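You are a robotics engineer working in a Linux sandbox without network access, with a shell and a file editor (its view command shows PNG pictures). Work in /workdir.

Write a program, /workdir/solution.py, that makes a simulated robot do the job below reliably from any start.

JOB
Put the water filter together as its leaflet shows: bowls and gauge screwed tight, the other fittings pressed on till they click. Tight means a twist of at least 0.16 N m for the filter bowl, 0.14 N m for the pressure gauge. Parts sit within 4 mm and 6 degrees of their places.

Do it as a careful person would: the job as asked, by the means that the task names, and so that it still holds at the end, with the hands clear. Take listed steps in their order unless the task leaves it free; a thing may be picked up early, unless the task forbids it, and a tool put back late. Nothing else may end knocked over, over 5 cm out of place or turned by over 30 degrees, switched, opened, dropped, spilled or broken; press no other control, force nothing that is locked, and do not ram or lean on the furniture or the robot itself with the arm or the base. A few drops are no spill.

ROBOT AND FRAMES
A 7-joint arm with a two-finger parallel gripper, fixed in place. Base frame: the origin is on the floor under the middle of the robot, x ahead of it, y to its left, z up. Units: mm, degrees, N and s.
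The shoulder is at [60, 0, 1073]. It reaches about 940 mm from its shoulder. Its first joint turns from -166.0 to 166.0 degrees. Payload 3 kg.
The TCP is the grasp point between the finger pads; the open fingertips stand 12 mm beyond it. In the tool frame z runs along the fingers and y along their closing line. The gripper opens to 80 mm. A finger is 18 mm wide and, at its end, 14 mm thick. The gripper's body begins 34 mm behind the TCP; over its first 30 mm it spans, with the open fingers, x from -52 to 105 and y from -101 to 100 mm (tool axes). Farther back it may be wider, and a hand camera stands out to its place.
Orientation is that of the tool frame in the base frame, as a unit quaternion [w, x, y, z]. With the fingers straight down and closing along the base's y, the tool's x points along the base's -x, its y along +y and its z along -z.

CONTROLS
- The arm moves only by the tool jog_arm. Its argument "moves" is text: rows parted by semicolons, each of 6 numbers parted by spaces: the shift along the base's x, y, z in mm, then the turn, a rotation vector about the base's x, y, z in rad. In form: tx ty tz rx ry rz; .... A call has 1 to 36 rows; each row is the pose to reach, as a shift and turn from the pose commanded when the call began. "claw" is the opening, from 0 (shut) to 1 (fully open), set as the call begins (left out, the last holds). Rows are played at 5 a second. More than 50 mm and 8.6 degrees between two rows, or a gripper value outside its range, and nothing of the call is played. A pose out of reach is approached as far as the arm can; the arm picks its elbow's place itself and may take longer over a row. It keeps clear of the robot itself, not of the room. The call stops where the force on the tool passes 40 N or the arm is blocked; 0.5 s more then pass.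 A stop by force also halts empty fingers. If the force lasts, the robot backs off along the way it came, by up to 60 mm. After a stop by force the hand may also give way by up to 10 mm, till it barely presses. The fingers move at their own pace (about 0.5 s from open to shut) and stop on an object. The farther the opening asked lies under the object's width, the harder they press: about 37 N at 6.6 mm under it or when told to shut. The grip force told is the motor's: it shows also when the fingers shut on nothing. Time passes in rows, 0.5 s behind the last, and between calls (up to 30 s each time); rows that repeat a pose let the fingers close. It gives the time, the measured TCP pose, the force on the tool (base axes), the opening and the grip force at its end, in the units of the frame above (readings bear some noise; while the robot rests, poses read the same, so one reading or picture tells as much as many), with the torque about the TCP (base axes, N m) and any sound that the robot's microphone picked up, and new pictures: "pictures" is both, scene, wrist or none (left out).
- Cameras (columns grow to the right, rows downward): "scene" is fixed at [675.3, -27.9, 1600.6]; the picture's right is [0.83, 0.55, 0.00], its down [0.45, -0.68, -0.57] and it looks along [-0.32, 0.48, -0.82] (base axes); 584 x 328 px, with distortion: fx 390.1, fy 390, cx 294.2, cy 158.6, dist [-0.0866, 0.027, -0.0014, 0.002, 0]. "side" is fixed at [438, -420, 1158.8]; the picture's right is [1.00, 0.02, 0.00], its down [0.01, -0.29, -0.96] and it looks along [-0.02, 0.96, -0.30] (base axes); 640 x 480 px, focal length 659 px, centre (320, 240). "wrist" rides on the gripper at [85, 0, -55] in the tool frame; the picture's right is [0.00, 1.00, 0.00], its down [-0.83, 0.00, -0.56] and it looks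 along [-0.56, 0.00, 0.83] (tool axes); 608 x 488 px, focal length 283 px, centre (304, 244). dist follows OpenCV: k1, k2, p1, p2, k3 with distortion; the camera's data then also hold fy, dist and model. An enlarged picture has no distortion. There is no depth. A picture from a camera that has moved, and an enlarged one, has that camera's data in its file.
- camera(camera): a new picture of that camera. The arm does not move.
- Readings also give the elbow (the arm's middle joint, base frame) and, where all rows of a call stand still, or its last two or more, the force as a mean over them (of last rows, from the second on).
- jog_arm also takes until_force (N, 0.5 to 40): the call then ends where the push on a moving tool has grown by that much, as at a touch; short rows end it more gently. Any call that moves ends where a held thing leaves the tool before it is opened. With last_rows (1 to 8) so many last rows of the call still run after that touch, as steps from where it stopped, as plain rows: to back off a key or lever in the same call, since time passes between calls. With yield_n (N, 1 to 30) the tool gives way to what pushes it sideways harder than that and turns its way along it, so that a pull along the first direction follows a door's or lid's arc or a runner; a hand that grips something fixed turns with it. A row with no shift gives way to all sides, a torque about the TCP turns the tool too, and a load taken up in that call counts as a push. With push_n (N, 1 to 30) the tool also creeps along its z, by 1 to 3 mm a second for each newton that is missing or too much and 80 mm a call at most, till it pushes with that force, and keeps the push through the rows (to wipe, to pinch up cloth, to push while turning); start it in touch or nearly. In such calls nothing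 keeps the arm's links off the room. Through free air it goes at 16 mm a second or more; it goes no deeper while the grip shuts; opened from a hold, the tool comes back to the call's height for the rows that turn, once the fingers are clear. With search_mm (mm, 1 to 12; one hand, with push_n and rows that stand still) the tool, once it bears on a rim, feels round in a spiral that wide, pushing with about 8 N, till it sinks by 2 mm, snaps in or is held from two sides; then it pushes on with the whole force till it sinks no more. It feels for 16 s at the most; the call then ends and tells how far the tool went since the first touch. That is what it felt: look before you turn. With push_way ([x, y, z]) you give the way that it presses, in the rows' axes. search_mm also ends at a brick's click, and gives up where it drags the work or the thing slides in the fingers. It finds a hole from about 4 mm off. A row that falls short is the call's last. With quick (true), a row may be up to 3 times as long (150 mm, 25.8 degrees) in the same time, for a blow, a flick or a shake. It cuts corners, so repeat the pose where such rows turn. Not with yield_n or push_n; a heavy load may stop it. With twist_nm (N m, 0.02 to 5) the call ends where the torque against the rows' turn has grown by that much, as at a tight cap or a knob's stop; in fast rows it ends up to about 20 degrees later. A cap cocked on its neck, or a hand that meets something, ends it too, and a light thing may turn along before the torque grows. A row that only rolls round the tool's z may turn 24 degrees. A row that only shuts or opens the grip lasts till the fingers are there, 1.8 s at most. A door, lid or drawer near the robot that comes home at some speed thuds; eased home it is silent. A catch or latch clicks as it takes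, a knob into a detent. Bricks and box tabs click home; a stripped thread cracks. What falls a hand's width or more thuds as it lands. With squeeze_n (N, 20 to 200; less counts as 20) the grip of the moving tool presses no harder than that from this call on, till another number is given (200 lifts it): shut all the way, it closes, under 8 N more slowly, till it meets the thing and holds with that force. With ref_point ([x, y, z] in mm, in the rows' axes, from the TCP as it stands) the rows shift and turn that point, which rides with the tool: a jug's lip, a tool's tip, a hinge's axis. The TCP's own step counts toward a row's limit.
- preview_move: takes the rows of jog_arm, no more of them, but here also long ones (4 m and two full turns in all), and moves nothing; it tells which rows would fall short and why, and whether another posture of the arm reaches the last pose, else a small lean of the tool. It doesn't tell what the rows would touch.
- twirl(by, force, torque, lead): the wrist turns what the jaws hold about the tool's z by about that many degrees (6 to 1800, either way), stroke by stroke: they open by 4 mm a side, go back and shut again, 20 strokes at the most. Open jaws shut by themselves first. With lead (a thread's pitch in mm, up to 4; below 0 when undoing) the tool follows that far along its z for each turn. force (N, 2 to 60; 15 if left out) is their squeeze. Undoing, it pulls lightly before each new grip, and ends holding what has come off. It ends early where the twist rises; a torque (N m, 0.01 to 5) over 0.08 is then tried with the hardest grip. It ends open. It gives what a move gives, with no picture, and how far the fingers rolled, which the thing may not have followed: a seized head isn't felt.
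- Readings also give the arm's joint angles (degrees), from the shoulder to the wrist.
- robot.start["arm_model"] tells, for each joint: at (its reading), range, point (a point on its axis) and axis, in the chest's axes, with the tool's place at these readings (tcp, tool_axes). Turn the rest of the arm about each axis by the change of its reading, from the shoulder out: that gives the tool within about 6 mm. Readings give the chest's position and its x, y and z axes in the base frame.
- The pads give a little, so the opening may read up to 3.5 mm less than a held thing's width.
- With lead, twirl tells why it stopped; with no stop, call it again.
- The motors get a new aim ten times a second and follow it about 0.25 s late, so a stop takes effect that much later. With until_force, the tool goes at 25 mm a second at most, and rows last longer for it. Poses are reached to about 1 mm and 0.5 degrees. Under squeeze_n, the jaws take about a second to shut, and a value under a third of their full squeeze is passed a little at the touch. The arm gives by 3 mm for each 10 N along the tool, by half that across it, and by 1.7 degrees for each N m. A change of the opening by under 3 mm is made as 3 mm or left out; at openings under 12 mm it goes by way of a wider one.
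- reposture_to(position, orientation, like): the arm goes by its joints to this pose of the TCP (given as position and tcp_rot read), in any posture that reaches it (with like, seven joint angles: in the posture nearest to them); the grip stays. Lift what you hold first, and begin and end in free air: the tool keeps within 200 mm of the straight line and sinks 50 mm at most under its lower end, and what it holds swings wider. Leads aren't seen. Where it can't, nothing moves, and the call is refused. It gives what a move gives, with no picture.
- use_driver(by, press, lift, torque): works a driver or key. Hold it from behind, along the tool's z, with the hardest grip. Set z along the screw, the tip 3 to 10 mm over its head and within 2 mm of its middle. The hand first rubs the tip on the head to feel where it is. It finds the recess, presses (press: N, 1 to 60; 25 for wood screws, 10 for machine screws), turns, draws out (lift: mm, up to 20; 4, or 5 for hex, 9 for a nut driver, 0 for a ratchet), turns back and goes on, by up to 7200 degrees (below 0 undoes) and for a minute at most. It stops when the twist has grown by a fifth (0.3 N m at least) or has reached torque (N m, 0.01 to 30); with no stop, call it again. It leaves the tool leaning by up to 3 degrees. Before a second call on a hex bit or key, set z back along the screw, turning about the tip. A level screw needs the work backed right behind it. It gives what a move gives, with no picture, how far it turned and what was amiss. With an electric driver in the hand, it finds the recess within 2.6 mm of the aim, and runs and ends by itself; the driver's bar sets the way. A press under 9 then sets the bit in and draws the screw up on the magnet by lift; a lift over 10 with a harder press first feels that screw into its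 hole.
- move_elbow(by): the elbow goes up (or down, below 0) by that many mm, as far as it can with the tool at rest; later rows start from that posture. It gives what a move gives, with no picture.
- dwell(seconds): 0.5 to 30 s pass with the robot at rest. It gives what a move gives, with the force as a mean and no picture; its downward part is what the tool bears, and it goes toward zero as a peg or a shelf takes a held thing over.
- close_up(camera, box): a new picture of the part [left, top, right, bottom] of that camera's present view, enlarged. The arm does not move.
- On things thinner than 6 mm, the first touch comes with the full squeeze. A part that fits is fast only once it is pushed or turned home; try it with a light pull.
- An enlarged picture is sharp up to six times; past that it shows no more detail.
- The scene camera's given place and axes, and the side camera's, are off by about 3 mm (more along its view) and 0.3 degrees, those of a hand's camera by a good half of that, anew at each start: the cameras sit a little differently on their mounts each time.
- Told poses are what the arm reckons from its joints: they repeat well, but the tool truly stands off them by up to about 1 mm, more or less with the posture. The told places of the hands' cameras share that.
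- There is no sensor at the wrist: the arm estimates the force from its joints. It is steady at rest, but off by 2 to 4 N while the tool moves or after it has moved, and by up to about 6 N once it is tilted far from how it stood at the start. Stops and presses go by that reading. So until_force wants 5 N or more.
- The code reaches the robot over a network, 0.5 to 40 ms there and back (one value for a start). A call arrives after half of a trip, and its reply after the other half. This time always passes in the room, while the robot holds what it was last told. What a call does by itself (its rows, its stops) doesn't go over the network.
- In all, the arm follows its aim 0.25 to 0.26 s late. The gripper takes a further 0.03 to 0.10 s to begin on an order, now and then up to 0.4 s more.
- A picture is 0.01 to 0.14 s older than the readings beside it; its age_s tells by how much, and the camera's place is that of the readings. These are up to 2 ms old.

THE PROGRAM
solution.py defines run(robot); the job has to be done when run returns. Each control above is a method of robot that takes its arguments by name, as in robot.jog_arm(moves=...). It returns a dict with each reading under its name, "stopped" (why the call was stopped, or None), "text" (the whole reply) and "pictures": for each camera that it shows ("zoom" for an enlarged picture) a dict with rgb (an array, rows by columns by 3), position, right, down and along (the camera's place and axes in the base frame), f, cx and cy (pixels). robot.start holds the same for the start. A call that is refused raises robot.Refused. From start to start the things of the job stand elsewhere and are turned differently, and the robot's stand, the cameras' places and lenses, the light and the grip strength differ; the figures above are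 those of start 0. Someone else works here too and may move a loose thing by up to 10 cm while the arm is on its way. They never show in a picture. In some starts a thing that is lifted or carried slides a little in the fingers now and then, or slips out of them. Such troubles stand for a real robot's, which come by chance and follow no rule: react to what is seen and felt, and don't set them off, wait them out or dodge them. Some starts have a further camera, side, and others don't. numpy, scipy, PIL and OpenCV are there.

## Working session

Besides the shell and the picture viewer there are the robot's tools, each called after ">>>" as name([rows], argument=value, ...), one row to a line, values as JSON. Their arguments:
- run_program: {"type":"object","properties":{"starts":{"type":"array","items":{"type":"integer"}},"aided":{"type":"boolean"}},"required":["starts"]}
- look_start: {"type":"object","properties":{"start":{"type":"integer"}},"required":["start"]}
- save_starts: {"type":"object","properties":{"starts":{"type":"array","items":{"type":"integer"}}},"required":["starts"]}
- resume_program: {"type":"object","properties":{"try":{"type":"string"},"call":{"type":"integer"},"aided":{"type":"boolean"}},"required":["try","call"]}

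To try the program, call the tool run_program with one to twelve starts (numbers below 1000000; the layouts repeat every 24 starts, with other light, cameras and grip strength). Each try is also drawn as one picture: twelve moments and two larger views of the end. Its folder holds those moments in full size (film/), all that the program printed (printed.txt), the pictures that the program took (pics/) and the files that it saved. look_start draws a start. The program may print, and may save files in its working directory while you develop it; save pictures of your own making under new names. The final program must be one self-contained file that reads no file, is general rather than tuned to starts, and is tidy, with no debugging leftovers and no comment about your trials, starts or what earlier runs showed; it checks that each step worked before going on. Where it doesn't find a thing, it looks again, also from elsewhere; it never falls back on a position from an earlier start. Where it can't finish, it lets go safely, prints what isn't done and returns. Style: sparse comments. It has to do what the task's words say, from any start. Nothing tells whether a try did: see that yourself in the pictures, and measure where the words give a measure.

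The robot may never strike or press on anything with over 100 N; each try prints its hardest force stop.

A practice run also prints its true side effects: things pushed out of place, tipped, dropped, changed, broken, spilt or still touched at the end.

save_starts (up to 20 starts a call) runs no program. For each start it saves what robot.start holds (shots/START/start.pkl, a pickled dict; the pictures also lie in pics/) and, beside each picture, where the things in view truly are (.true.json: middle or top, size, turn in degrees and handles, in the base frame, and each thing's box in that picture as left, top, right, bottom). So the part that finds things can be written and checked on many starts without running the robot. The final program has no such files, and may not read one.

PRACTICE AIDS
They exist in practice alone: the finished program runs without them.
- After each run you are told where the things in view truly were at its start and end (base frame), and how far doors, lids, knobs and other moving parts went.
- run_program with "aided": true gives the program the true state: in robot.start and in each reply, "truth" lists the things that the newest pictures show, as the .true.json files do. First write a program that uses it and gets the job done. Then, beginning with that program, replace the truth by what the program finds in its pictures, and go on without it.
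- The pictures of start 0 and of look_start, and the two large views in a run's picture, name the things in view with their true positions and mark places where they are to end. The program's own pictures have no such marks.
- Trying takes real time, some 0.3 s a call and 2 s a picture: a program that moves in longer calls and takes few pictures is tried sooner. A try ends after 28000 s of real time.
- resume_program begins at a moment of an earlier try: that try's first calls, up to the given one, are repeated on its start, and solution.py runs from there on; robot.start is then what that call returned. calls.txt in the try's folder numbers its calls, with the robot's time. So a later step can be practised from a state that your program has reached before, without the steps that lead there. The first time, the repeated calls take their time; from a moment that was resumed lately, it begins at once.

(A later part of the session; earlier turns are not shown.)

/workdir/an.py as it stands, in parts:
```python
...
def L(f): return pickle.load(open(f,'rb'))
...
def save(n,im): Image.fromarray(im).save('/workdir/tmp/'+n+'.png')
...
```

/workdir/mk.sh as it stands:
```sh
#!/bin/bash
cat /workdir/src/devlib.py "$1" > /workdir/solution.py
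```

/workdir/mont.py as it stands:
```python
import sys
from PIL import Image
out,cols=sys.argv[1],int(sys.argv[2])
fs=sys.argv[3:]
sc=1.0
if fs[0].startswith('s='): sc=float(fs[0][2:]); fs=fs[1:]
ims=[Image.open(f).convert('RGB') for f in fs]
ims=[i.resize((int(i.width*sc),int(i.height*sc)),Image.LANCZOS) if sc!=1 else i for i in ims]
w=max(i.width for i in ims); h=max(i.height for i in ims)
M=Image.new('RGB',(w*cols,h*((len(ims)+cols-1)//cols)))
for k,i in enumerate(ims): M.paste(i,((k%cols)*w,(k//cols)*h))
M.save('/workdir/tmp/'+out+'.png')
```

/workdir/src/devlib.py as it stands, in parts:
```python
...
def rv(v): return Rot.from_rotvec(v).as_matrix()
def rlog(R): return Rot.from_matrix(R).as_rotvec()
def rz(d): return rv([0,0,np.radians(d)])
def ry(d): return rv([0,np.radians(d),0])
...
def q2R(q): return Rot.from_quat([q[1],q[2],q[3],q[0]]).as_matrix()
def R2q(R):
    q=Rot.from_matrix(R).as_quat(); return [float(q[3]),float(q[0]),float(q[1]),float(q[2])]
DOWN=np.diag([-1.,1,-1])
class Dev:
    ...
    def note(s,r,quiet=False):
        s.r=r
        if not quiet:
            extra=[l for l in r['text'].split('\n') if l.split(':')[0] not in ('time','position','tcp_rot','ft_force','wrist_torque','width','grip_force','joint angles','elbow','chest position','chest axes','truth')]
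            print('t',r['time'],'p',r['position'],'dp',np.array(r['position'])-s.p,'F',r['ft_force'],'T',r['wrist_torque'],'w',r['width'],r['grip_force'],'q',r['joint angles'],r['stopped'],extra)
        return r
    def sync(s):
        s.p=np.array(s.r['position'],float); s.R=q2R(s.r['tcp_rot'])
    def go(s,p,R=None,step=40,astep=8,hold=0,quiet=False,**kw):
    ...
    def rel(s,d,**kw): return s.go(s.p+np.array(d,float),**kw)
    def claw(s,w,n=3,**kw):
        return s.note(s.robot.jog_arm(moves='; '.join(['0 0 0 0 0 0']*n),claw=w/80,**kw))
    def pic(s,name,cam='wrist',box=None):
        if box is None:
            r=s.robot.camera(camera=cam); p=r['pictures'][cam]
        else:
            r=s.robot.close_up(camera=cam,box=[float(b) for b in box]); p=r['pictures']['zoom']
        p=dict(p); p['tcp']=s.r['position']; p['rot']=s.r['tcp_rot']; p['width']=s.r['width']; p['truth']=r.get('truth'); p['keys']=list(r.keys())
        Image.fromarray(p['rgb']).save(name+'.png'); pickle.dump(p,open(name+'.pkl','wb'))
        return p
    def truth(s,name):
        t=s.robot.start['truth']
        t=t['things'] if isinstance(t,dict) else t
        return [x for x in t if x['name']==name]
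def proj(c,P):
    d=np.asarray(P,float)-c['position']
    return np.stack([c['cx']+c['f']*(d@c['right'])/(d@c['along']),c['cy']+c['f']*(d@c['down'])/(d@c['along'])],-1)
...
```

View /workdir/tmp/a.png

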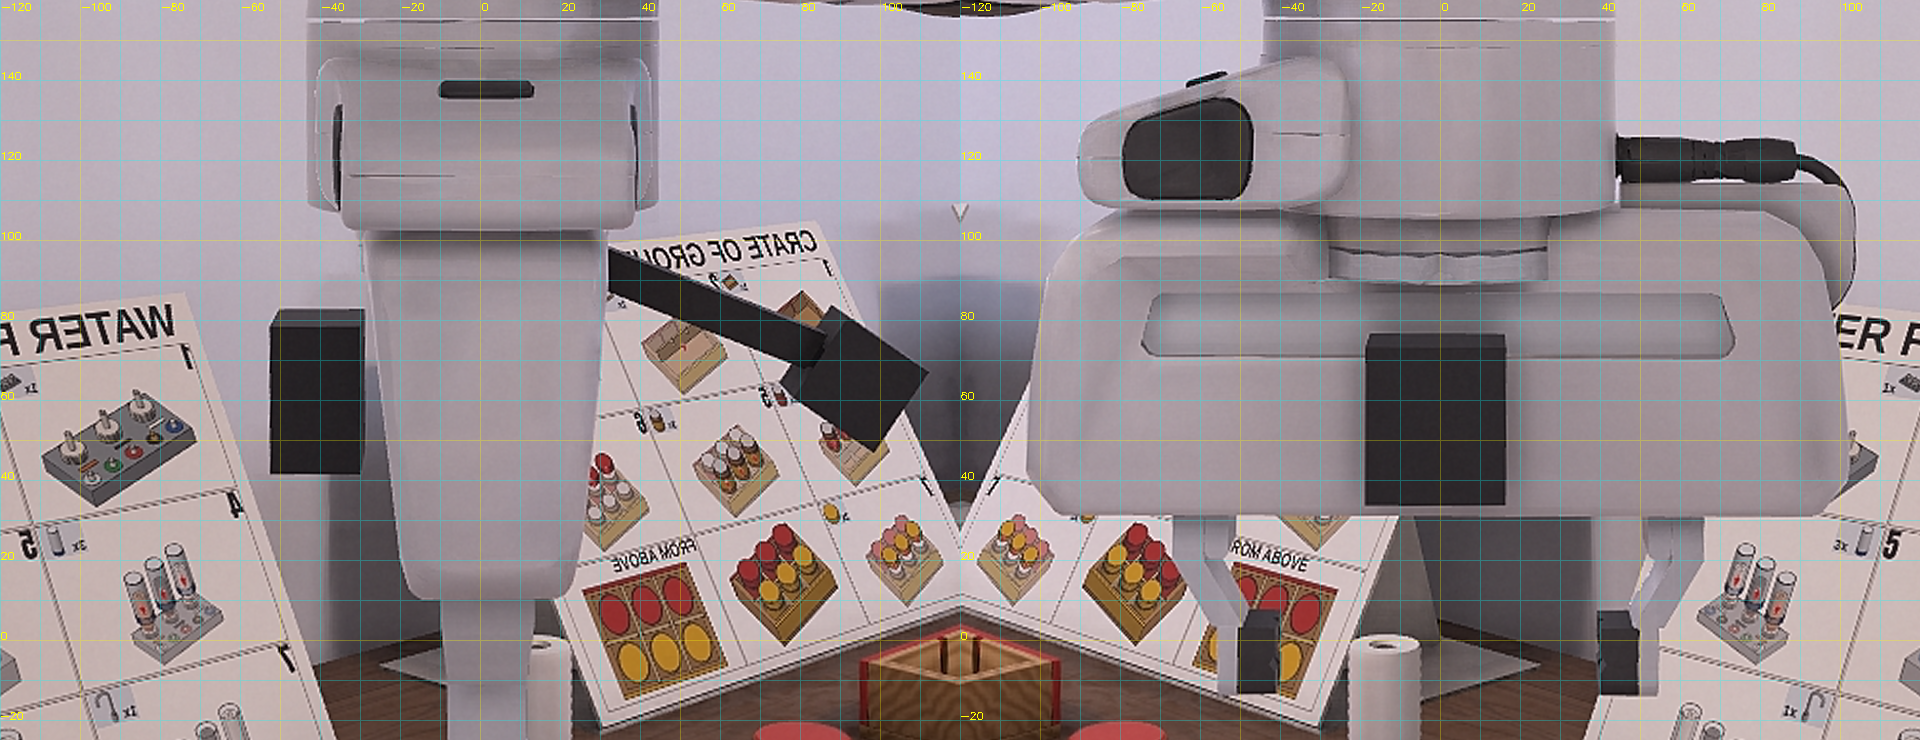

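View /workdir/tmp/b.png

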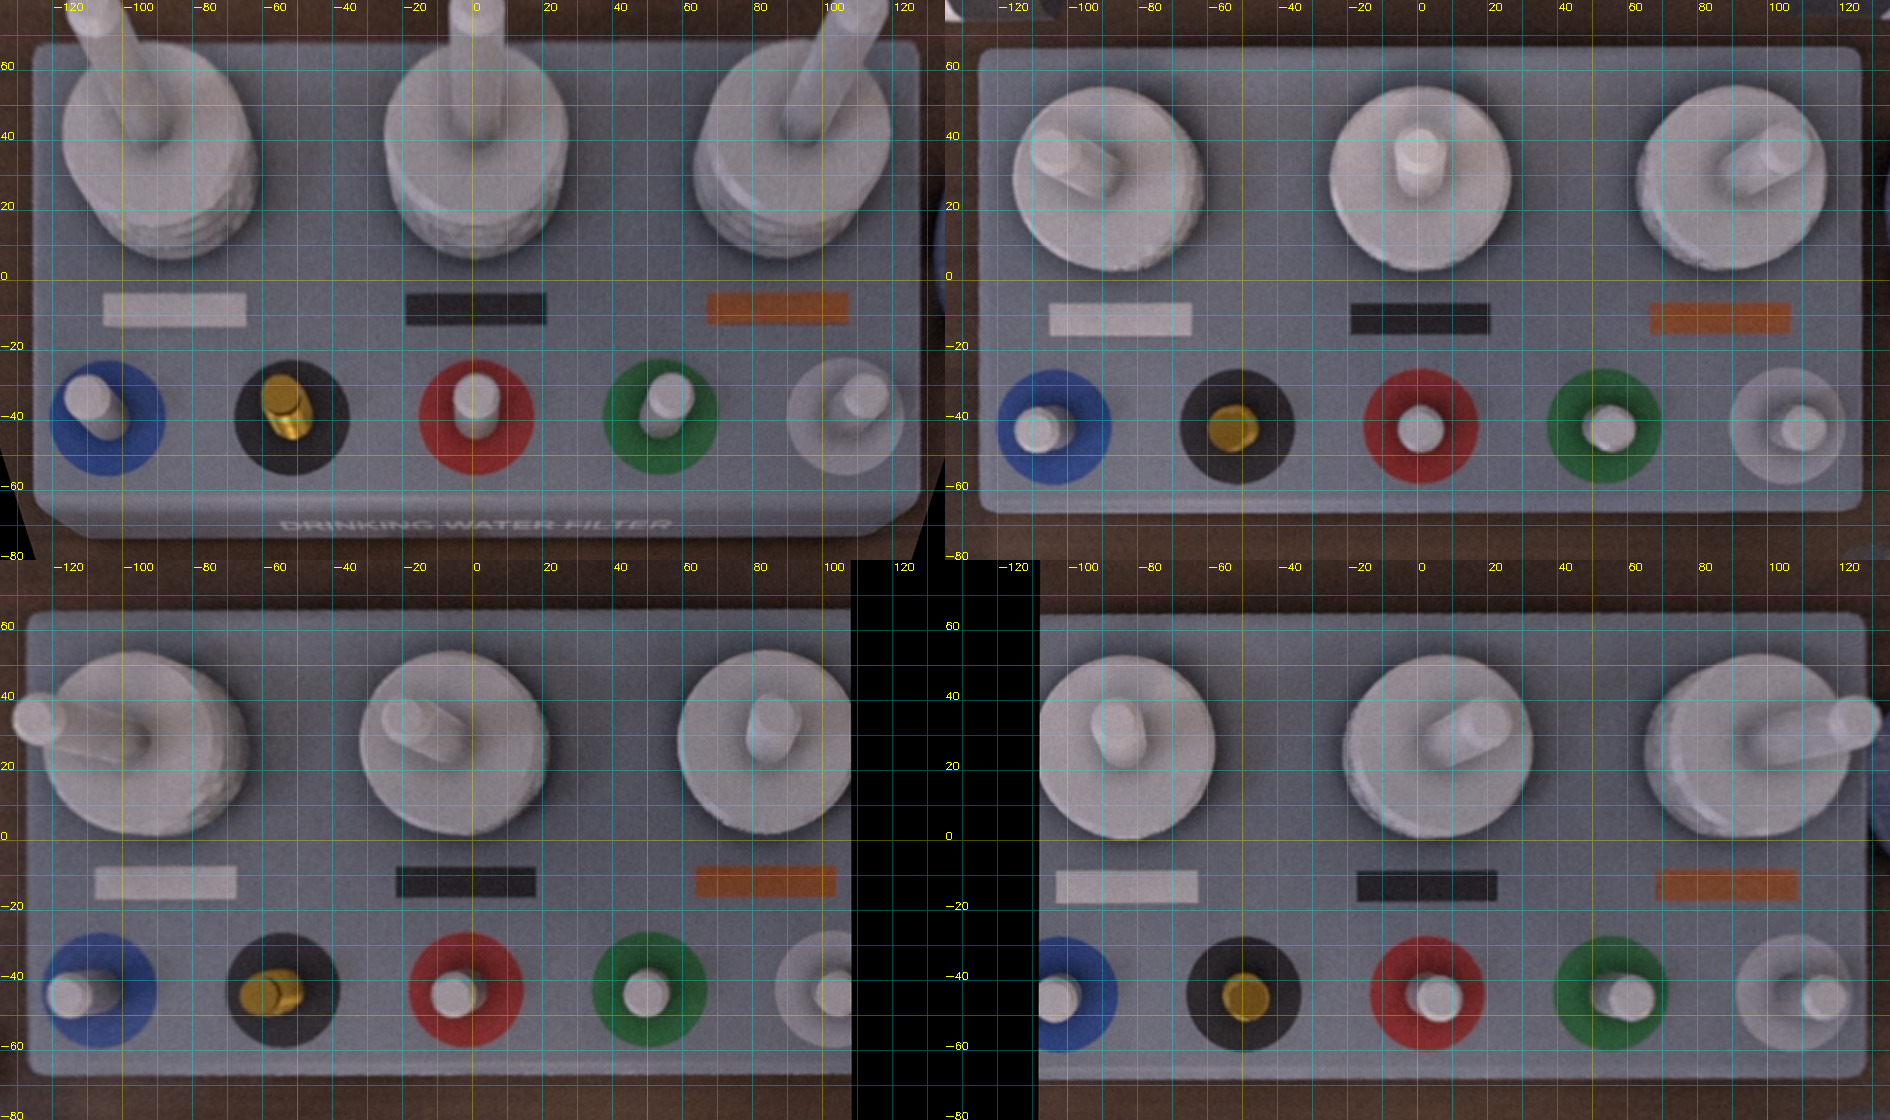

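```bash
cd /workdir; python3 -c "
exec(open('an.py').read())
import glob
for s in range(24):
    T={}
    for f in glob.glob(f'shots/{s}/pics/*.true.json'):
        for t in json.load(open(f))['things']: T[(t['name'],tuple(t['centre']))]=t
    b=[t for t in T.values() if t['name']=='filter base'][0]
    R=rz(b['yaw'])[:2,:2]; c=np.array(b['centre'][:2]); S=np.array([60,0])
    posts=[np.linalg.norm(c+R@[x,28]-S) for x in (-85,0,85)]
    fr=[np.linalg.norm(c+R@[x,-42]-S) for x in (-104,-52,0,52,104)]
    az=np.degrees(np.arctan2(*(c-S)[::-1]))
    ds=sorted([(round(np.linalg.norm(np.array(t['centre'][:2])-S)),t['name'].split()[-1][:4]) for t in T.values() if t['name']!='jar lid'])
    sc=L(f'shots/{s}/start.pkl')['pictures']['scene']; hit=sc['position']+sc['along']*(730-sc['position'][2])/sc['along'][2]
    print(s,np.round(posts),np.round(fr),'rel yaw',round((b['yaw']+90-az+180)%360-180),ds[0],ds[-3:],np.round(hit[:2]-c))
"
cat > src/e2.py <<'E'
def run(robot):
    d=Dev(robot)
    Rb=rz(-45); B=np.array([495,502,760.])
    n=B+Rb@[0,28,0]
    R=rz(135)@DOWN
    r=robot.preview_move(moves='300 100 -100 0 0 0'); print(r['text'])
    r=robot.reposture_to(position=[n[0],n[1],900],orientation=R2q(R)); d.note(r); d.sync()
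    d.go([n[0],n[1],900],R,hold=2)
    d.go([n[0],n[1],780],R,hold=2)
    d.claw(0,n=5)
    d.pic('a','side',[275,205,455,375])
    d.rel([0,0,4],step=2,hold=3)
    d.rel([0,0,8],step=2,hold=3)
    d.pic('b','side',[275,205,455,375])
    d.rel([0,0,110],step=20,hold=3)
    d.pic('c','side',[225,105,505,375])
    d.go(d.p+B-n-rz(-180)@(B-n),rz(-90)@R,hold=3)
    d.go(d.p,rz(-90)@d.R,hold=3)
    d.pic('d','side',[225,105,505,375])
    d.rel([0,0,-110],step=20,hold=3)
    d.rel([0,0,-14],step=2,hold=3,until_force=12)
    d.claw(80)
    d.rel([0,0,110],step=20,hold=3)
E
./mk.sh src/e2.py
```

```text
0 [703. 692. 692.] [639. 628. 622. 621. 623.] rel yaw -4 (446, 'cart') [(801, 'seal'), (812, 'bowl'), (844, 'cart')] [-155.  -22.]
1 [686. 664. 653.] [626. 609. 595. 586. 582.] rel yaw -12 (396, 'seal') [(774, 'bowl'), (810, 'cart'), (875, 'cart')] [ 90. 161.]
2 [609. 593. 588.] [682. 670. 662. 658. 658.] rel yaw -173 (317, 'cap') [(718, 'bowl'), (744, 'elbo'), (759, 'seal')] [-92.  -4.]
3 [774. 750. 735.] [715. 697. 682. 671. 663.] rel yaw -14 (518, 'spou') [(837, 'bowl'), (843, 'seal'), (890, 'cart')] [-121.   -5.]
4 [700. 671. 651.] [646. 623. 604. 589. 579.] rel yaw -18 (423, 'spou') [(779, 'bowl'), (781, 'cart'), (810, 'seal')] [  35. -104.]
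5 [655. 643. 642.] [591. 580. 573. 571. 574.] rel yaw -4 (383, 'bowl') [(746, 'bowl'), (764, 'seal'), (847, 'cart')] [-108.  195.]
6 [592. 593. 607.] [523. 521. 523. 531. 544.] rel yaw 5 (327, 'seal') [(671, 'cart'), (690, 'cart'), (769, 'seal')] [ 50. -39.]
7 [703. 692. 692.] [639. 628. 622. 621. 623.] rel yaw -4 (478, 'spou') [(794, 'bowl'), (795, 'seal'), (825, 'seal')] [-126.  -48.]
8 [646. 640. 646.] [579. 572. 570. 573. 580.] rel yaw 0 (373, 'knob') [(744, 'cart'), (754, 'bowl'), (776, 'seal')] [  4. -47.]
9 [623. 598. 585.] [565. 546. 530. 520. 514.] rel yaw -14 (350, 'hold') [(719, 'bowl'), (744, 'cart'), (835, 'seal')] [ 94. -67.]
10 [560. 645. 729.] [540. 592. 644. 696. 748.] rel yaw 89 (416, 'cap') [(820, 'bowl'), (830, 'seal'), (851, 'cart')] [-51. 128.]
11 [714. 697. 691.] [652. 638. 628. 622. 621.] rel yaw -8 (444, 'hold') [(806, 'knob'), (809, 'elbo'), (847, 'cart')] [-125.   -2.]
12 [624. 609. 605.] [562. 548. 539. 535. 536.] rel yaw -7 (388, 'seal') [(751, 'bowl'), (759, 'gaug'), (761, 'cart')] [ 6. -7.]
13 [771. 746. 730.] [713. 694. 678. 666. 658.] rel yaw -15 (473, 'hold') [(819, 'cart'), (835, 'cart'), (861, 'gaug')] [-57. 101.]
14 [669. 658. 658.] [605. 595. 588. 587. 590.] rel yaw -4 (394, 'seal') [(768, 'bowl'), (769, 'bowl'), (785, 'cart')] [-10. 198.]
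15 [695. 726. 765.] [757. 772. 790. 812. 836.] rel yaw 156 (487, 'elbo') [(852, 'seal'), (857, 'bowl'), (885, 'cart')] [ 113. -187.]
16 [729. 706. 693.] [670. 652. 638. 628. 622.] rel yaw -13 (413, 'knob') [(782, 'bowl'), (806, 'seal'), (863, 'seal')] [-150.  -13.]
17 [655. 643. 642.] [591. 580. 573. 571. 574.] rel yaw -4 (420, 'hold') [(763, 'seal'), (769, 'bowl'), (793, 'elbo')] [ 184. -137.]
18 [703. 692. 692.] [639. 628. 622. 621. 623.] rel yaw -4 (463, 'knob') [(786, 'seal'), (791, 'cart'), (799, 'bowl')] [ -20. -122.]
19 [746. 718. 700.] [690. 669. 651. 637. 628.] rel yaw -17 (452, 'spou') [(790, 'cart'), (807, 'bowl'), (859, 'cart')] [-203.  144.]
20 [776. 755. 743.] [716. 700. 687. 677. 672.] rel yaw -12 (502, 'spou') [(858, 'bowl'), (866, 'cart'), (883, 'elbo')] [-99. 162.]
21 [655. 642. 639.] [592. 580. 572. 569. 571.] rel yaw -6 (383, 'cart') [(725, 'elbo'), (743, 'cart'), (757, 'bowl')] [ -61. -109.]
22 [740. 732. 733.] [675. 666. 662. 662. 665.] rel yaw -2 (511, 'cap') [(846, 'bowl'), (852, 'cart'), (861, 'cart')] [-81. 100.]
23 [831. 778. 731.] [793. 757. 722. 691. 661.] rel yaw -38 (448, 'spou') [(767, 'seal'), (797, 'bowl'), (866, 'cart')] [-135.   38.]
```

>>> run_program(starts=[0], aided=true)

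```text
start 0: the program ran to its end; ended at 31 s after 18 calls; force stops 0; side effects: none; picture: runs/006_start0/film.png
truly, at the start (base frame, mm): filter base middle [495.0, 502.0, 770.0], turned -45.0 degrees; cartridge seal middle [585.0, 605.0, 736.0], turned -55.0 degrees; sediment cartridge middle [394.0, 775.0, 777.0], turned -69.0 degrees; cartridge seal middle [317.0, 581.0, 736.0], turned 133.0 degrees; carbon cartridge middle [296.0, 528.0, 777.0], turned 125.0 degrees; cartridge seal middle [647.0, 545.0, 736.0], turned -104.0 degrees; ceramic cartridge middle [221.0, 416.0, 777.0], turned -96.0 degrees; filter bowl middle [731.0, 458.0, 758.0], turned 122.0 degrees; filter bowl middle [666.0, 370.0, 758.0], turned -35.0 degrees; filter bowl middle [554.0, 288.0, 758.0], turned 130.0 degrees; inlet elbow middle [350.0, 373.0, 740.0], turned -155.0 degrees; pressure gauge middle [392.0, 426.0, 744.0], turned 144.0 degrees; drain cap middle [107.0, 531.0, 740.0], turned -15.0 degrees; tap knob middle [147.0, 607.0, 742.0], turned -176.0 degrees; filter spout middle [491.0, 214.0, 815.0], turned -31.0 degrees
truly, at the end (base frame, mm): filter base middle [493.0, 501.0, 770.0], turned 135.0 degrees; cartridge seal middle [585.0, 605.0, 736.0], turned -55.0 degrees; sediment cartridge middle [394.0, 775.0, 777.0], turned -69.0 degrees; cartridge seal middle [317.0, 581.0, 736.0], turned 133.0 degrees; carbon cartridge middle [296.0, 528.0, 777.0], turned 125.0 degrees; cartridge seal middle [647.0, 545.0, 736.0], turned -104.0 degrees; ceramic cartridge middle [221.0, 416.0, 777.0], turned -96.0 degrees; filter bowl middle [731.0, 458.0, 758.0], turned 122.0 degrees; filter bowl middle [666.0, 370.0, 758.0], turned -35.0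 degrees; filter bowl middle [554.0, 288.0, 758.0], turned 130.0 degrees; inlet elbow middle [350.0, 373.0, 740.0], turned -155.0 degrees; pressure gauge middle [392.0, 426.0, 744.0], turned 144.0 degrees; drain cap middle [107.0, 531.0, 740.0], turned -15.0 degrees; tap knob middle [147.0, 607.0, 742.0], turned -176.0 degrees; filter spout middle [491.0, 214.0, 815.0], turned -31.0 degrees; spout holder middle [488.0, 216.0, 743.0], turned -31.0 degrees
 -3.5, 2.8] T [-0.72, 0.64, 0.08] w 48.2 37.5 q [22.1, 54.4, 32.2, 89.6, -36.4, 46.9, -66.3] None ['mean force: [-3.79, -4.94, 2.79]', "joints allow a turn about the tool's z of: [230.0, -150.0]"]
t 10.3 p [514.3, 522.1, 779.6] dp [-0.5  0.3 -4.4] F [-0.6, -1.3, -10.2] T [0.27, -0.1, 0.05] w 48.2 36.8 q [22.1, 54.4, 32.2, 89.5, -36.5, 46.8, -66.3] None ['mean force: [-0.49, -1.83, -8.93]', "joints allow a turn about the tool's z of: [230.0, -150.0]"]
t 12.3 p [514.5, 522.4, 791.9] dp [-0.3  0.6 -0.1] F [-0.6, -1.2, -13.9] T [0.43, -0.28, -0.02] w 48.2 37.3 q [21.7, 53.3, 32.9, 89.7, -35.6, 48.0, -66.8] None ['mean force: [0.06, -0.89, -14.09]', "joints allow a turn about the tool's z of: [230.0, -150.0]"]
t 14.8 p [515.0, 522.5, 901.8] dp [ 0.2  0.7 -0.2] F [0.8, -1.3, -13.4] T [0.43, -0.1, -0.01] w 48.2 36.9 q [18.3, 42.8, 38.0, 91.1, -29.8, 56.6, -69.7] None ['mean force: [0.62, -1.24, -13.55]', "joints allow a turn about the tool's z of: [230.0, -150.0]"]
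t 18.5 p [474.9, 483.1, 901.8] dp [-0.3  0.9 -0.2] F [0.6, -0.4, -14.0] T [-0.16, -0.14, 0.1] w 48.2 36.7 q [27.3, 29.2, 24.0, 106.9, -15.6, 47.5, 14.0] None ['mean force: [0.72, -0.33, -13.77]', "joints allow a turn about the tool's z of: [150.0, -250.0]"]
t 22.1 p [474.5, 482.7, 901.7] dp [-0.7  0.5 -0.3] F [1.8, -1.1, -13.4] T [-0.32, 0.46, 0.02] w 48.2 36.9 q [41.5, 26.9, 8.4, 107.8, -5.3, 45.5, 97.7] None ['mean force: [0.96, -0.8, -13.72]', "joints allow a turn about the tool's z of: [60.0, -340.0]"]
t 24.6 p [474.9, 482.5, 791.6] dp [-0.3  0.3 -0.4] F [-0.7, 0.5, -13.3] T [-0.36, 0.21, -0.07] w 48.2 36.9 q [41.4, 39.0, 8.1, 106.7, -8.9, 34.6, 99.9] None ['mean force: [-0.62, 0.26, -13.58]', "joints allow a turn about the tool's z of: [60.0, -340.0]"]
t 27.2 p [475.0, 482.5, 779.6] dp [-0.2  0.3  1.6] F [-0.3, 0.2, -8.6] T [-0.23, 0.19, -0.02] w 48.2 37.1 q [41.7, 40.6, 7.8, 106.1, -9.0, 33.8, 100.0] None ['mean force: [-0.51, -0.44, -9.07]', "joints allow a turn about the tool's z of: [60.0, -340.0]"]
t 28.9 p [475.2, 482.5, 779.9] dp [-0.   0.3  1.9] F [1.0, -0.3, 0.2] T [0.03, 0.12, 0.03] w 80.0 0.0 q [41.7, 40.6, 7.7, 106.1, -9.0, 33.8, 100.0] None ['mean force: [0.42, -0.46, -1.55]', "joints allow a turn about the tool's z of: [60.0, -340.0]"]
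t 31.2 p [475.2, 482.2, 887.7] dp [-0.  -0.  -0.3] F [0.5, -1.1, -0.7] T [0.07, 0.05, -0.02] w 80.0 0.1 q [40.5, 28.4, 9.4, 107.8, -6.3, 44.2, 98.3] None ['mean force: [0.44, -1.15, -0.54]', "joints allow a turn about the tool's z of: [60.0, -340.0]"]
```

```bash
cd /workdir; cat > src/kin.py <<'E'
class Chain:
    """The arm's kinematics, for many postures at once."""

    def __init__(self, start):
        model = start["arm_model"]
        self.at = np.radians(model["at"])
        self.limits = np.radians(model["range"])
        self.axes = np.array(model["axis"], float)
        self.axes /= np.linalg.norm(self.axes, axis=1, keepdims=True)
        chest = np.array(start["chest position"], float)
        self.points = np.array(model["point"], float) + chest
        self.tool = pose(q2R(start["tcp_rot"]), start["position"])
        self.shoulder = self.points[1]

    def forward(self, q):
        """Tool poses, and the joints' points and axes."""
        q = np.atleast_2d(q)
        R, t = np.tile(np.eye(3), (len(q), 1, 1)), np.zeros((len(q), 3))
        points, axes = [], []
        for j in range(7):
            p = R @ self.points[j] + t
            points.append(p)
            axes.append(R @ self.axes[j])
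            R = R @ rv(np.outer(q[:, j] - self.at[j], self.axes[j]))
            t = p - R @ self.points[j]
        return pose(R, t) @ self.tool, np.stack(points, 1), np.stack(axes, 1)

    def solve(self, T, q, steps=25, centre=0.0):
        """Postures near q for the tool poses T, and which of them get there."""
        T = np.reshape(T, (-1, 4, 4))
        q = np.array(np.broadcast_to(q, (len(T), 7)), float)
        low, high = self.limits.T + np.radians([[4], [-4]])
        low[3] = np.radians(40)
        for step in range(steps + 1):
            now, points, axes = self.forward(q)
            miss = np.hstack([(T[:, :3, 3] - now[:, :3, 3]) / 300,
                              rlog(T[:, :3, :3] @ now[:, :3, :3].transpose(0, 2, 1))])
            if step == steps:
                break
            J = np.concatenate([np.cross(axes, now[:, None, :3, 3] - points) / 300, axes], 2)
            pull = np.zeros_like(q)
            if centre and step < steps - 5:
                pull = -centre * np.clip(((2 * q - low - high) / (high - low)) ** 3, -1, 1)
                pull[:, 2] -= centre * 0.15 * q[:, 2]
            rest = miss - np.einsum("nji,nj->ni", J, pull)
            move = pull + (J @ np.linalg.solve(J.transpose(0, 2, 1) @ J + 1e-3 * np.eye(6), rest[..., None]))[..., 0]
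            move *= np.minimum(1, 0.5 / (np.abs(move).max(1, keepdims=True) + 1e-9))
            q = np.clip(q + move, low, high)
        return q, np.linalg.norm(miss, axis=1) < 0.004

    def postures(self, T):
        """Elbow-up postures for the tool poses T, and which of them get there."""
        T = np.reshape(T, (-1, 4, 4))
        wrist = T[:, :3, 3] - 207 * T[:, :3, 2] - self.shoulder
        q = np.tile(np.radians([0, 20, 0, 110, 0, 50, 0]), (len(T), 1))
        q[:, 0] = np.arctan2(wrist[:, 1], wrist[:, 0])
        now = self.forward(q)[0]
        turn = Rot.from_matrix(now[:, :3, :3].transpose(0, 2, 1) @ T[:, :3, :3]).as_quat()
        middle = self.limits[6].mean()
        q[:, 6] = (2 * np.arctan2(turn[:, 2], turn[:, 3]) - middle + np.pi) % (2 * np.pi) - np.pi + middle
        return self.solve(T, q, 30, 0.5)


def pose(R, p):
    R, p = np.asarray(R, float), np.asarray(p, float)
    T = np.zeros(np.broadcast_shapes(R.shape[:-2], p.shape[:-1]) + (4, 4))
    T[..., :3, :3], T[..., :3, 3], T[..., 3, 3] = R, p, 1
    return T
E
cat > src/e3.py <<'E'
def run(robot):
    d=Dev(robot); ch=Chain(robot.start)
    B=np.array(d.truth('filter base')[0]['centre'])
    rad=B-[60,0,0]; az=np.degrees(np.arctan2(rad[1],rad[0])); r0=np.hypot(*rad[:2])
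    d.go([d.p[0],d.p[1],1120],d.R,quiet=True)
    for k,off in enumerate([230,0,-200]):
        cam=np.array([60,0,1180])+rz(az)@[r0-60,off,0]
        a=np.degrees(np.arctan2(cam[1],cam[0]-60))
        R=rz(a+195)@ry(34)@DOWN
        T=pose(R,cam-R@[85,0,-55.])
        q,ok=ch.postures(T)
        print('plan',np.degrees(q[0]),ok)
        r=robot.reposture_to(position=list(T[:3,3]),orientation=R2q(R),like=list(np.degrees(q[0]))); d.p=T[:3,3]; d.note(r); d.sync()
        print('fk err',ch.forward(np.radians(r['joint angles']))[0][0,:3,3]-r['position'])
        d.pic(f's{k}')
E
cat src/devlib.py src/kin.py src/e3.py > solution.py
```

```text
(no output)
```

>>> run_program(starts=[0,2], aided=true)

```text
start 0: the program ran to its end; ended at 15 s after 7 calls; force stops 0; side effects: none; picture: runs/007_start0/film.png
truly, at the start (base frame, mm): filter base middle [495.0, 502.0, 770.0], turned -45.0 degrees; cartridge seal middle [585.0, 605.0, 736.0], turned -55.0 degrees; sediment cartridge middle [394.0, 775.0, 777.0], turned -69.0 degrees; cartridge seal middle [317.0, 581.0, 736.0], turned 133.0 degrees; carbon cartridge middle [296.0, 528.0, 777.0], turned 125.0 degrees; cartridge seal middle [647.0, 545.0, 736.0], turned -104.0 degrees; ceramic cartridge middle [221.0, 416.0, 777.0], turned -96.0 degrees; filter bowl middle [731.0, 458.0, 758.0], turned 122.0 degrees; filter bowl middle [666.0, 370.0, 758.0], turned -35.0 degrees; filter bowl middle [554.0, 288.0, 758.0], turned 130.0 degrees; inlet elbow middle [350.0, 373.0, 740.0], turned -155.0 degrees; pressure gauge middle [392.0, 426.0, 744.0], turned 144.0 degrees; drain cap middle [107.0, 531.0, 740.0], turned -15.0 degrees; tap knob middle [147.0, 607.0, 742.0], turned -176.0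 degrees; filter spout middle [491.0, 214.0, 815.0], turned -31.0 degrees
truly, at the end (base frame, mm): filter base middle [495.0, 502.0, 770.0], turned -45.0 degrees; cartridge seal middle [585.0, 605.0, 736.0], turned -55.0 degrees; sediment cartridge middle [394.0, 775.0, 777.0], turned -69.0 degrees; cartridge seal middle [317.0, 581.0, 736.0], turned 133.0 degrees; carbon cartridge middle [296.0, 528.0, 777.0], turned 125.0 degrees; cartridge seal middle [647.0, 545.0, 736.0], turned -104.0 degrees; ceramic cartridge middle [221.0, 416.0, 777.0], turned -96.0 degrees; filter bowl middle [731.0, 458.0, 758.0], turned 122.0 degrees; filter bowl middle [666.0, 370.0, 758.0], turned -35.0 degrees; filter bowl middle [554.0, 288.0, 758.0], turned 130.0 degrees; inlet elbow middle [350.0, 373.0, 740.0], turned -155.0 degrees; pressure gauge middle [392.0, 426.0, 744.0], turned 144.0 degrees; drain cap middle [107.0, 531.0, 740.0], turned -15.0 degrees; tap knob middle [147.0, 607.0, 742.0], turned -176.0 degrees; filter spout middle [491.0, 214.0, 815.0], turned -31.0 degrees; spout holder middle [488.0, 216.0, 743.0], turned -31.0 degrees
plan [  66.57   -1.61    2.75  129.75   25.33   20.66 -205.  ] [False]
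t 7.0 p [279.0, 567.7, 1086.6] dp [ 0.62 -0.02 -0.27] F [0.7, 0.1, 2.0] T [-0.2, 0.17, 0.05] w 80.0 0.1 q [-20.6, 45.9, 95.1, 125.6, -63.3, 36.9, -157.2] None []
fk err [-0.59 -0.37 -0.39]
plan [ 105.32  -16.15  -58.33  138.64   -8.75   17.61 -192.45] [ True]
t 12.9 p [438.1, 420.8, 1086.7] dp [-0.25 -0.13 -0.17] F [0.4, -0.1, 1.3] T [-0.01, 0.14, 0.15] w 80.0 0.0 q [104.5, -15.9, -57.5, 138.9, -8.7, 17.3, -192.5] None []
fk err [-0.46 -0.21 -0.61]
plan [  55.57   -3.64  -25.33  131.94   21.95   19.75 -205.  ] [False]
t 15.2 p [578.6, 297.9, 1086.3] dp [-0.56  0.68 -0.57] F [0.4, -1.1, 2.0] T [-0.02, 0.08, 0.16] w 80.0 0.0 q [85.2, -5.9, -55.0, 132.5, 13.9, 18.5, -208.7] None []
fk err [ 0.34 -0.29  0.5 ]

start 2: the program ran to its end; ended at 9 s after 7 calls; force stops 0; side effects: none; picture: runs/007_start2/film.png
truly, at the start (base frame, mm): filter base middle [548.0, -383.0, 770.0], turned 59.0 degrees; cartridge seal middle [605.0, -26.0, 736.0], turned -141.0 degrees; sediment cartridge middle [658.0, -196.0, 777.0], turned -176.0 degrees; cartridge seal middle [767.0, -277.0, 736.0], turned 43.0 degrees; carbon cartridge middle [612.0, -112.0, 777.0], turned 124.0 degrees; cartridge seal middle [699.0, -250.0, 736.0], turned 41.0 degrees; ceramic cartridge middle [699.0, -76.0, 777.0], turned -168.0 degrees; filter bowl middle [455.0, -600.0, 758.0], turned 73.0 degrees; filter bowl middle [319.0, -480.0, 758.0], turned 27.0 degrees; filter bowl middle [385.0, -363.0, 758.0], turned -98.0 degrees; inlet elbow middle [785.0, -169.0, 740.0], turned -26.0 degrees; pressure gauge middle [525.0, -33.0, 744.0], turned -124.0 degrees; drain cap middle [346.0, -137.0, 740.0], turned 37.0 degrees; tap knob middle [444.0, -164.0, 742.0], turned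 158.0 degrees; filter spout middle [275.0, -312.0, 815.0], turned -135.0 degrees; spout holder middle [278.0, -309.0, 743.0], turned -135.0 degrees
truly, at the end (base frame, mm): filter base middle [548.0, -383.0, 770.0], turned 59.0 degrees; cartridge seal middle [605.0, -26.0, 736.0], turned -141.0 degrees; sediment cartridge middle [658.0, -196.0, 777.0], turned -176.0 degrees; cartridge seal middle [767.0, -277.0, 736.0], turned 43.0 degrees; carbon cartridge middle [612.0, -112.0, 777.0], turned 124.0 degrees; cartridge seal middle [699.0, -250.0, 736.0], turned 41.0 degrees; ceramic cartridge middle [699.0, -76.0, 777.0], turned -168.0 degrees; filter bowl middle [455.0, -600.0, 758.0], turned 73.0 degrees; filter bowl middle [319.0, -480.0, 758.0], turned 27.0 degrees; filter bowl middle [385.0, -363.0, 758.0], turned -98.0 degrees; inlet elbow middle [785.0, -169.0, 740.0], turned -26.0 degrees; pressure gauge middle [525.0, -33.0, 744.0], turned -124.0 degrees; drain cap middle [346.0, -137.0, 740.0], turned 37.0 degrees; tap knob middle [444.0, -164.0, 742.0], turned 158.0 degrees; filter spout middle [275.0, -312.0, 815.0], turned -135.0 degrees; spout holder middle [278.0, -309.0, 743.0], turned -135.0 degrees
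plan [  56.51  -28.48  -74.6   136.03  -39.4    23.17 -170.71] [ True]
t 5.2 p [603.2, -164.2, 1087.2] dp [0.11 0.26 0.33] F [0.3, -2.8, -1.7] T [0.18, 0.19, 0.09] w 79.9 0.1 q [56.5, -28.6, -74.5, 136.0, -40.0, 23.4, -170.3] None []
fk err [-0.27  0.15 -0.01]
plan [  28.19  -41.39  -68.9   142.04  -56.08   30.69 -159.62] [ True]
t 7.1 p [464.0, -330.3, 1087.0] dp [-0.28  0.06  0.13] F [-0.5, -2.2, -1.0] T [-0.05, 0.05, 0.13] w 79.9 0.0 q [27.7, -40.9, -68.6, 142.3, -55.2, 30.0, -160.0] None []
fk err [ 0.21  0.84 -0.02]
plan [  15.25  -35.5   -74.68  136.65  -50.43   27.56 -163.35] [ True]
t 8.5 p [348.0, -476.7, 1087.1] dp [-0.17 -0.38  0.23] F [0.3, -0.1, 0.3] T [0.1, 0.24, 0.07] w 79.9 0.0 q [15.2, -35.7, -74.7, 136.7, -50.7, 27.6, -163.4] None []
fk err [-0.49  0.32 -0.26]
```

```bash
cd /workdir/runs; python3 ../mont.py a 3 007_start0/s{0,1,2}.png 007_start2/s{0,1,2}.png
```

```text
(no output)
```

View /workdir/tmp/a.png

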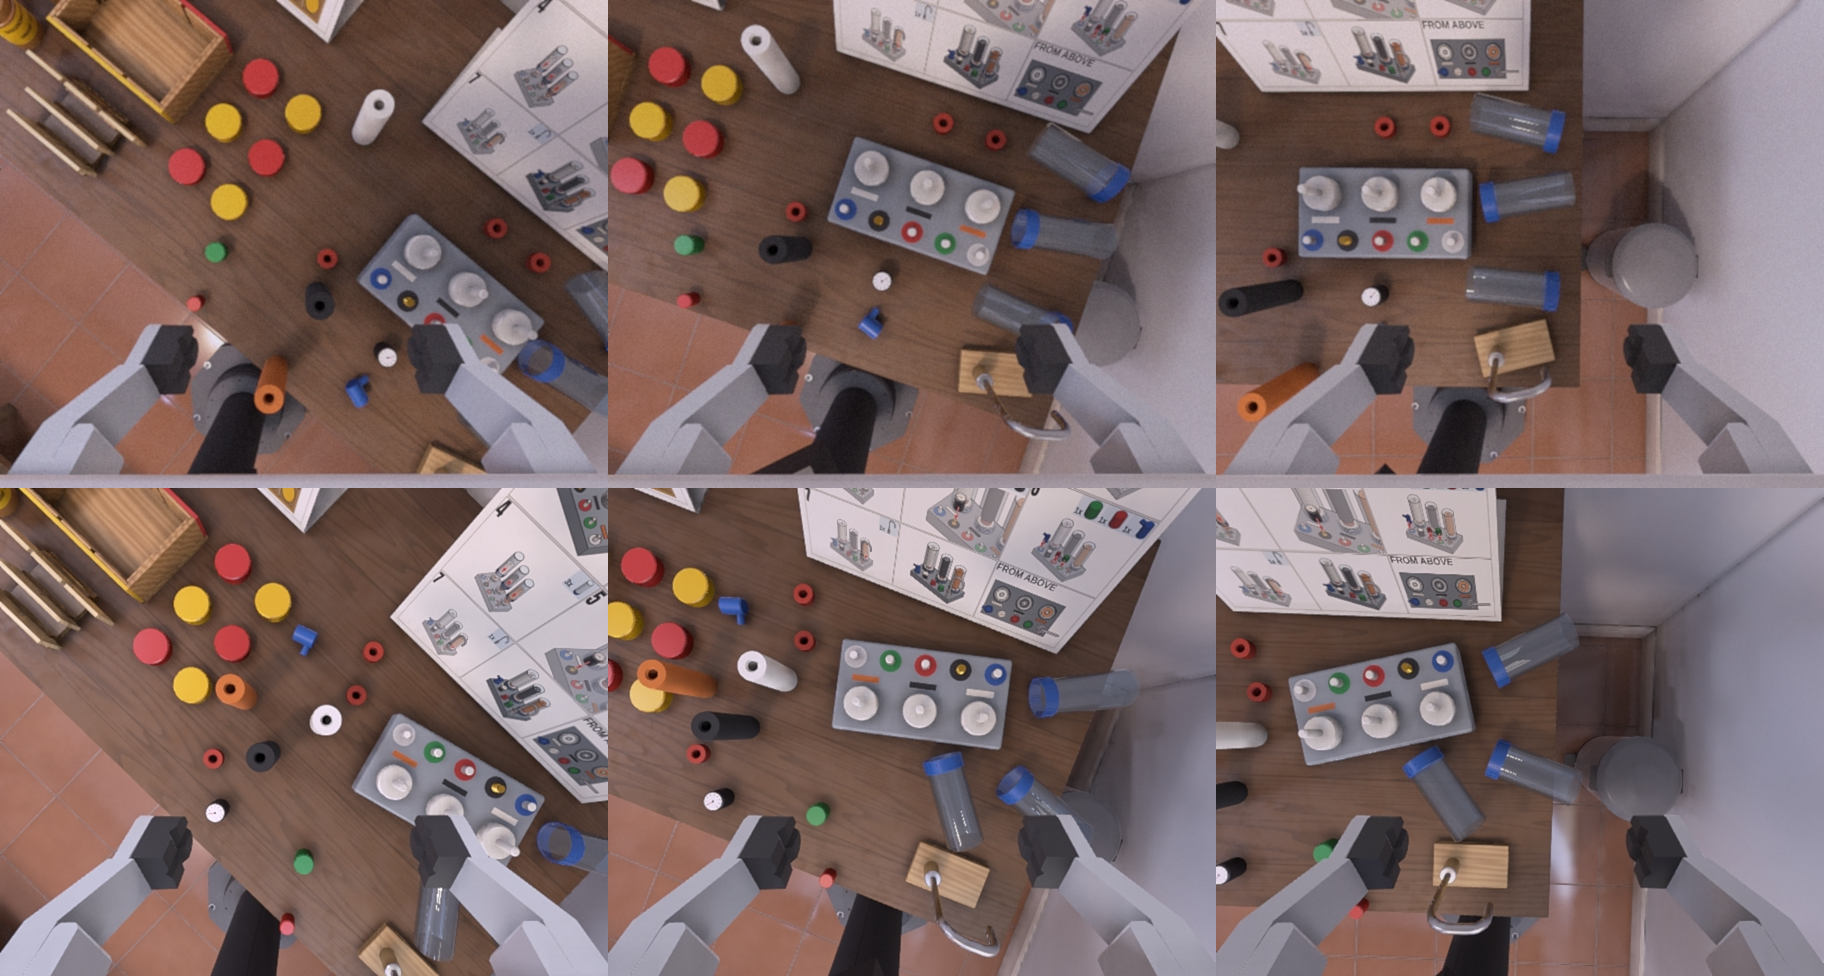

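```bash
cd /workdir; cat > geo1.py <<'E'
exec(open('an.py').read())
exec(open('src/kin.py').read())
from scipy.optimize import least_squares
from scipy.ndimage import map_coordinates, gaussian_filter
r='runs/005_start0/'
cs=[L(r+n+'.pkl') for n in ['base0z','base1z','base2z','base3z','base0z0','base0z1','base0z2','base1z0','base1z1','base1z2']]
for c in cs: c['im']=gaussian_filter(c['rgb'].astype(float),(1,1,0))
names='bx by yaw top fx fy dr px py nh nr ph pr sh sr lx ly lw lh W D'.split()
x0=np.array([495,502,-45,760,52,-42,16,85,28,18,24,50,4.8,14,4.8,85,-11,20,4.5,125,65]+[0]*6,float)
def cam(c,x):
    A=np.column_stack([c['right'],c['down'],c['along']]); d=dict(c)
    d['position']=c['position']+A@x[-6:-3]; A=A@rv(np.radians(x[-3:])); d['right'],d['down'],d['along']=A.T; return d
def model(x):
    g=dict(zip(names,x)); P=[];N=[];I=[]
    a=np.linspace(0,2*np.pi,36,endpoint=False); e=np.stack([np.cos(a),np.sin(a),0*a],1)
    def circ(c,r,i): P.append(np.array(c)+r*e); N.append(e); I.extend([i]*36)
    def seg(a,b,n,i,k=10): P.append(np.linspace(a,b,k)); N.append(np.tile(n,(k,1))); I.extend([i]*k)
    for k in range(-2,3): circ([k*g['fx'],g['fy'],0],g['dr'],0)
    for k in range(-1,2):
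        circ([k*g['px'],g['py'],g['nh']],g['nr'],1)
        for s in (-1,1):
            seg([k*g['lx']-17,g['ly']+s*g['lh'],0],[k*g['lx']+17,g['ly']+s*g['lh'],0],[0,s,0],2)
            seg([k*g['lx']+s*g['lw'],g['ly']-3,0],[k*g['lx']+s*g['lw'],g['ly']+3,0],[s,0,0],2,4)
    Rb=rz(g['yaw']); return np.vstack(P)@Rb.T+[g['bx'],g['by'],g['top']],np.vstack(N)@Rb.T,np.array(I)
x=x0.copy()
for reach in [4,3,2,1,1]:
    obs=[]
    for c in cs:
        d=cam(c,x); P,N,I=model(x); u=proj(d,P); t=proj(d,P+0.1*np.cross([0,0,1],N))-u; n=np.stack([t[:,1],-t[:,0]],1); n/=np.linalg.norm(n,axis=1,keepdims=True)
        s=c['f']/260; ts=np.arange(-reach*s,reach*s,.25); U=u[:,None]+ts[:,None]*n[:,None]-.5
        pr=np.stack([map_coordinates(c['im'][...,k],[U[...,1],U[...,0]],order=3,mode='nearest') for k in range(3)],-1)
        g=np.linalg.norm(np.gradient(pr,axis=1),axis=2)*4; j=g.argmax(1)
        ok=(g.max(1)>4)&(j>0)&(j<len(ts)-1)&(u[:,0]>5)&(u[:,0]<603)&(u[:,1]>5)&(u[:,1]<483)
        obs.append((ok,u+ts[j][:,None]*n,n,s))
    def res(x):
        P,N,I=model(x); out=[(((proj(cam(c,x),P)-o[1])*o[2]).sum(1)/o[3])[o[0]] for c,o in zip(cs,obs)]
        return np.concatenate(out+[(x-x0)*0.01])
    s=least_squares(res,x,loss='cauchy',f_scale=.3); x=s.x
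    print(np.median(abs(s.fun)))
print({k:round(v,2) for k,v in zip(names,x)},x[-6:])
np.save('tmp/fix0.npy',x)
E
python3 geo1.py
python3 -c "
exec(open('an.py').read())
ims=[]
for s in range(24):
    w=L(f'shots/{s}/start.pkl'); c=w['pictures']['wrist']; R=q2R(w['tcp_rot'])
    if s<4: print(R.T@(c['position']-w['position']), R.T@c['along'])
    ims.append(cv2.resize(c['rgb'][315:395,130:210],None,fx=3,fy=3,interpolation=cv2.INTER_CUBIC))
save('a',np.vstack([np.hstack(ims[i*8:i*8+8]) for i in range(3)]))
"
```

```text
0.1013213659525199
0.092584081360903
0.09867590031050415
0.10256650390021126
0.10962284637502363
{'bx': np.float64(494.18), 'by': np.float64(500.74), 'yaw': np.float64(-45.29), 'top': np.float64(762.13), 'fx': np.float64(49.7), 'fy': np.float64(-40.19), 'dr': np.float64(15.65), 'px': np.float64(81.2), 'py': np.float64(24.72), 'nh': np.float64(13.38), 'nr': np.float64(23.2), 'ph': np.float64(50.0), 'pr': np.float64(4.8), 'sh': np.float64(14.0), 'sr': np.float64(4.8), 'lx': np.float64(81.28), 'ly': np.float64(-11.03), 'lw': np.float64(19.12), 'lh': np.float64(4.32), 'W': np.float64(125.0), 'D': np.float64(65.0)} [ 0.97 -2.37  8.74 -0.19 -0.12  0.4 ]
[ 85.3   -0.21 -55.  ] [-0.56 -0.    0.83]
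[ 84.61  -0.23 -54.83] [-0.56 -0.    0.83]
[ 84.7   -0.19 -54.8 ] [-0.56  0.    0.83]
[ 85.41  -0.01 -54.73] [-0.56 -0.    0.83]
```

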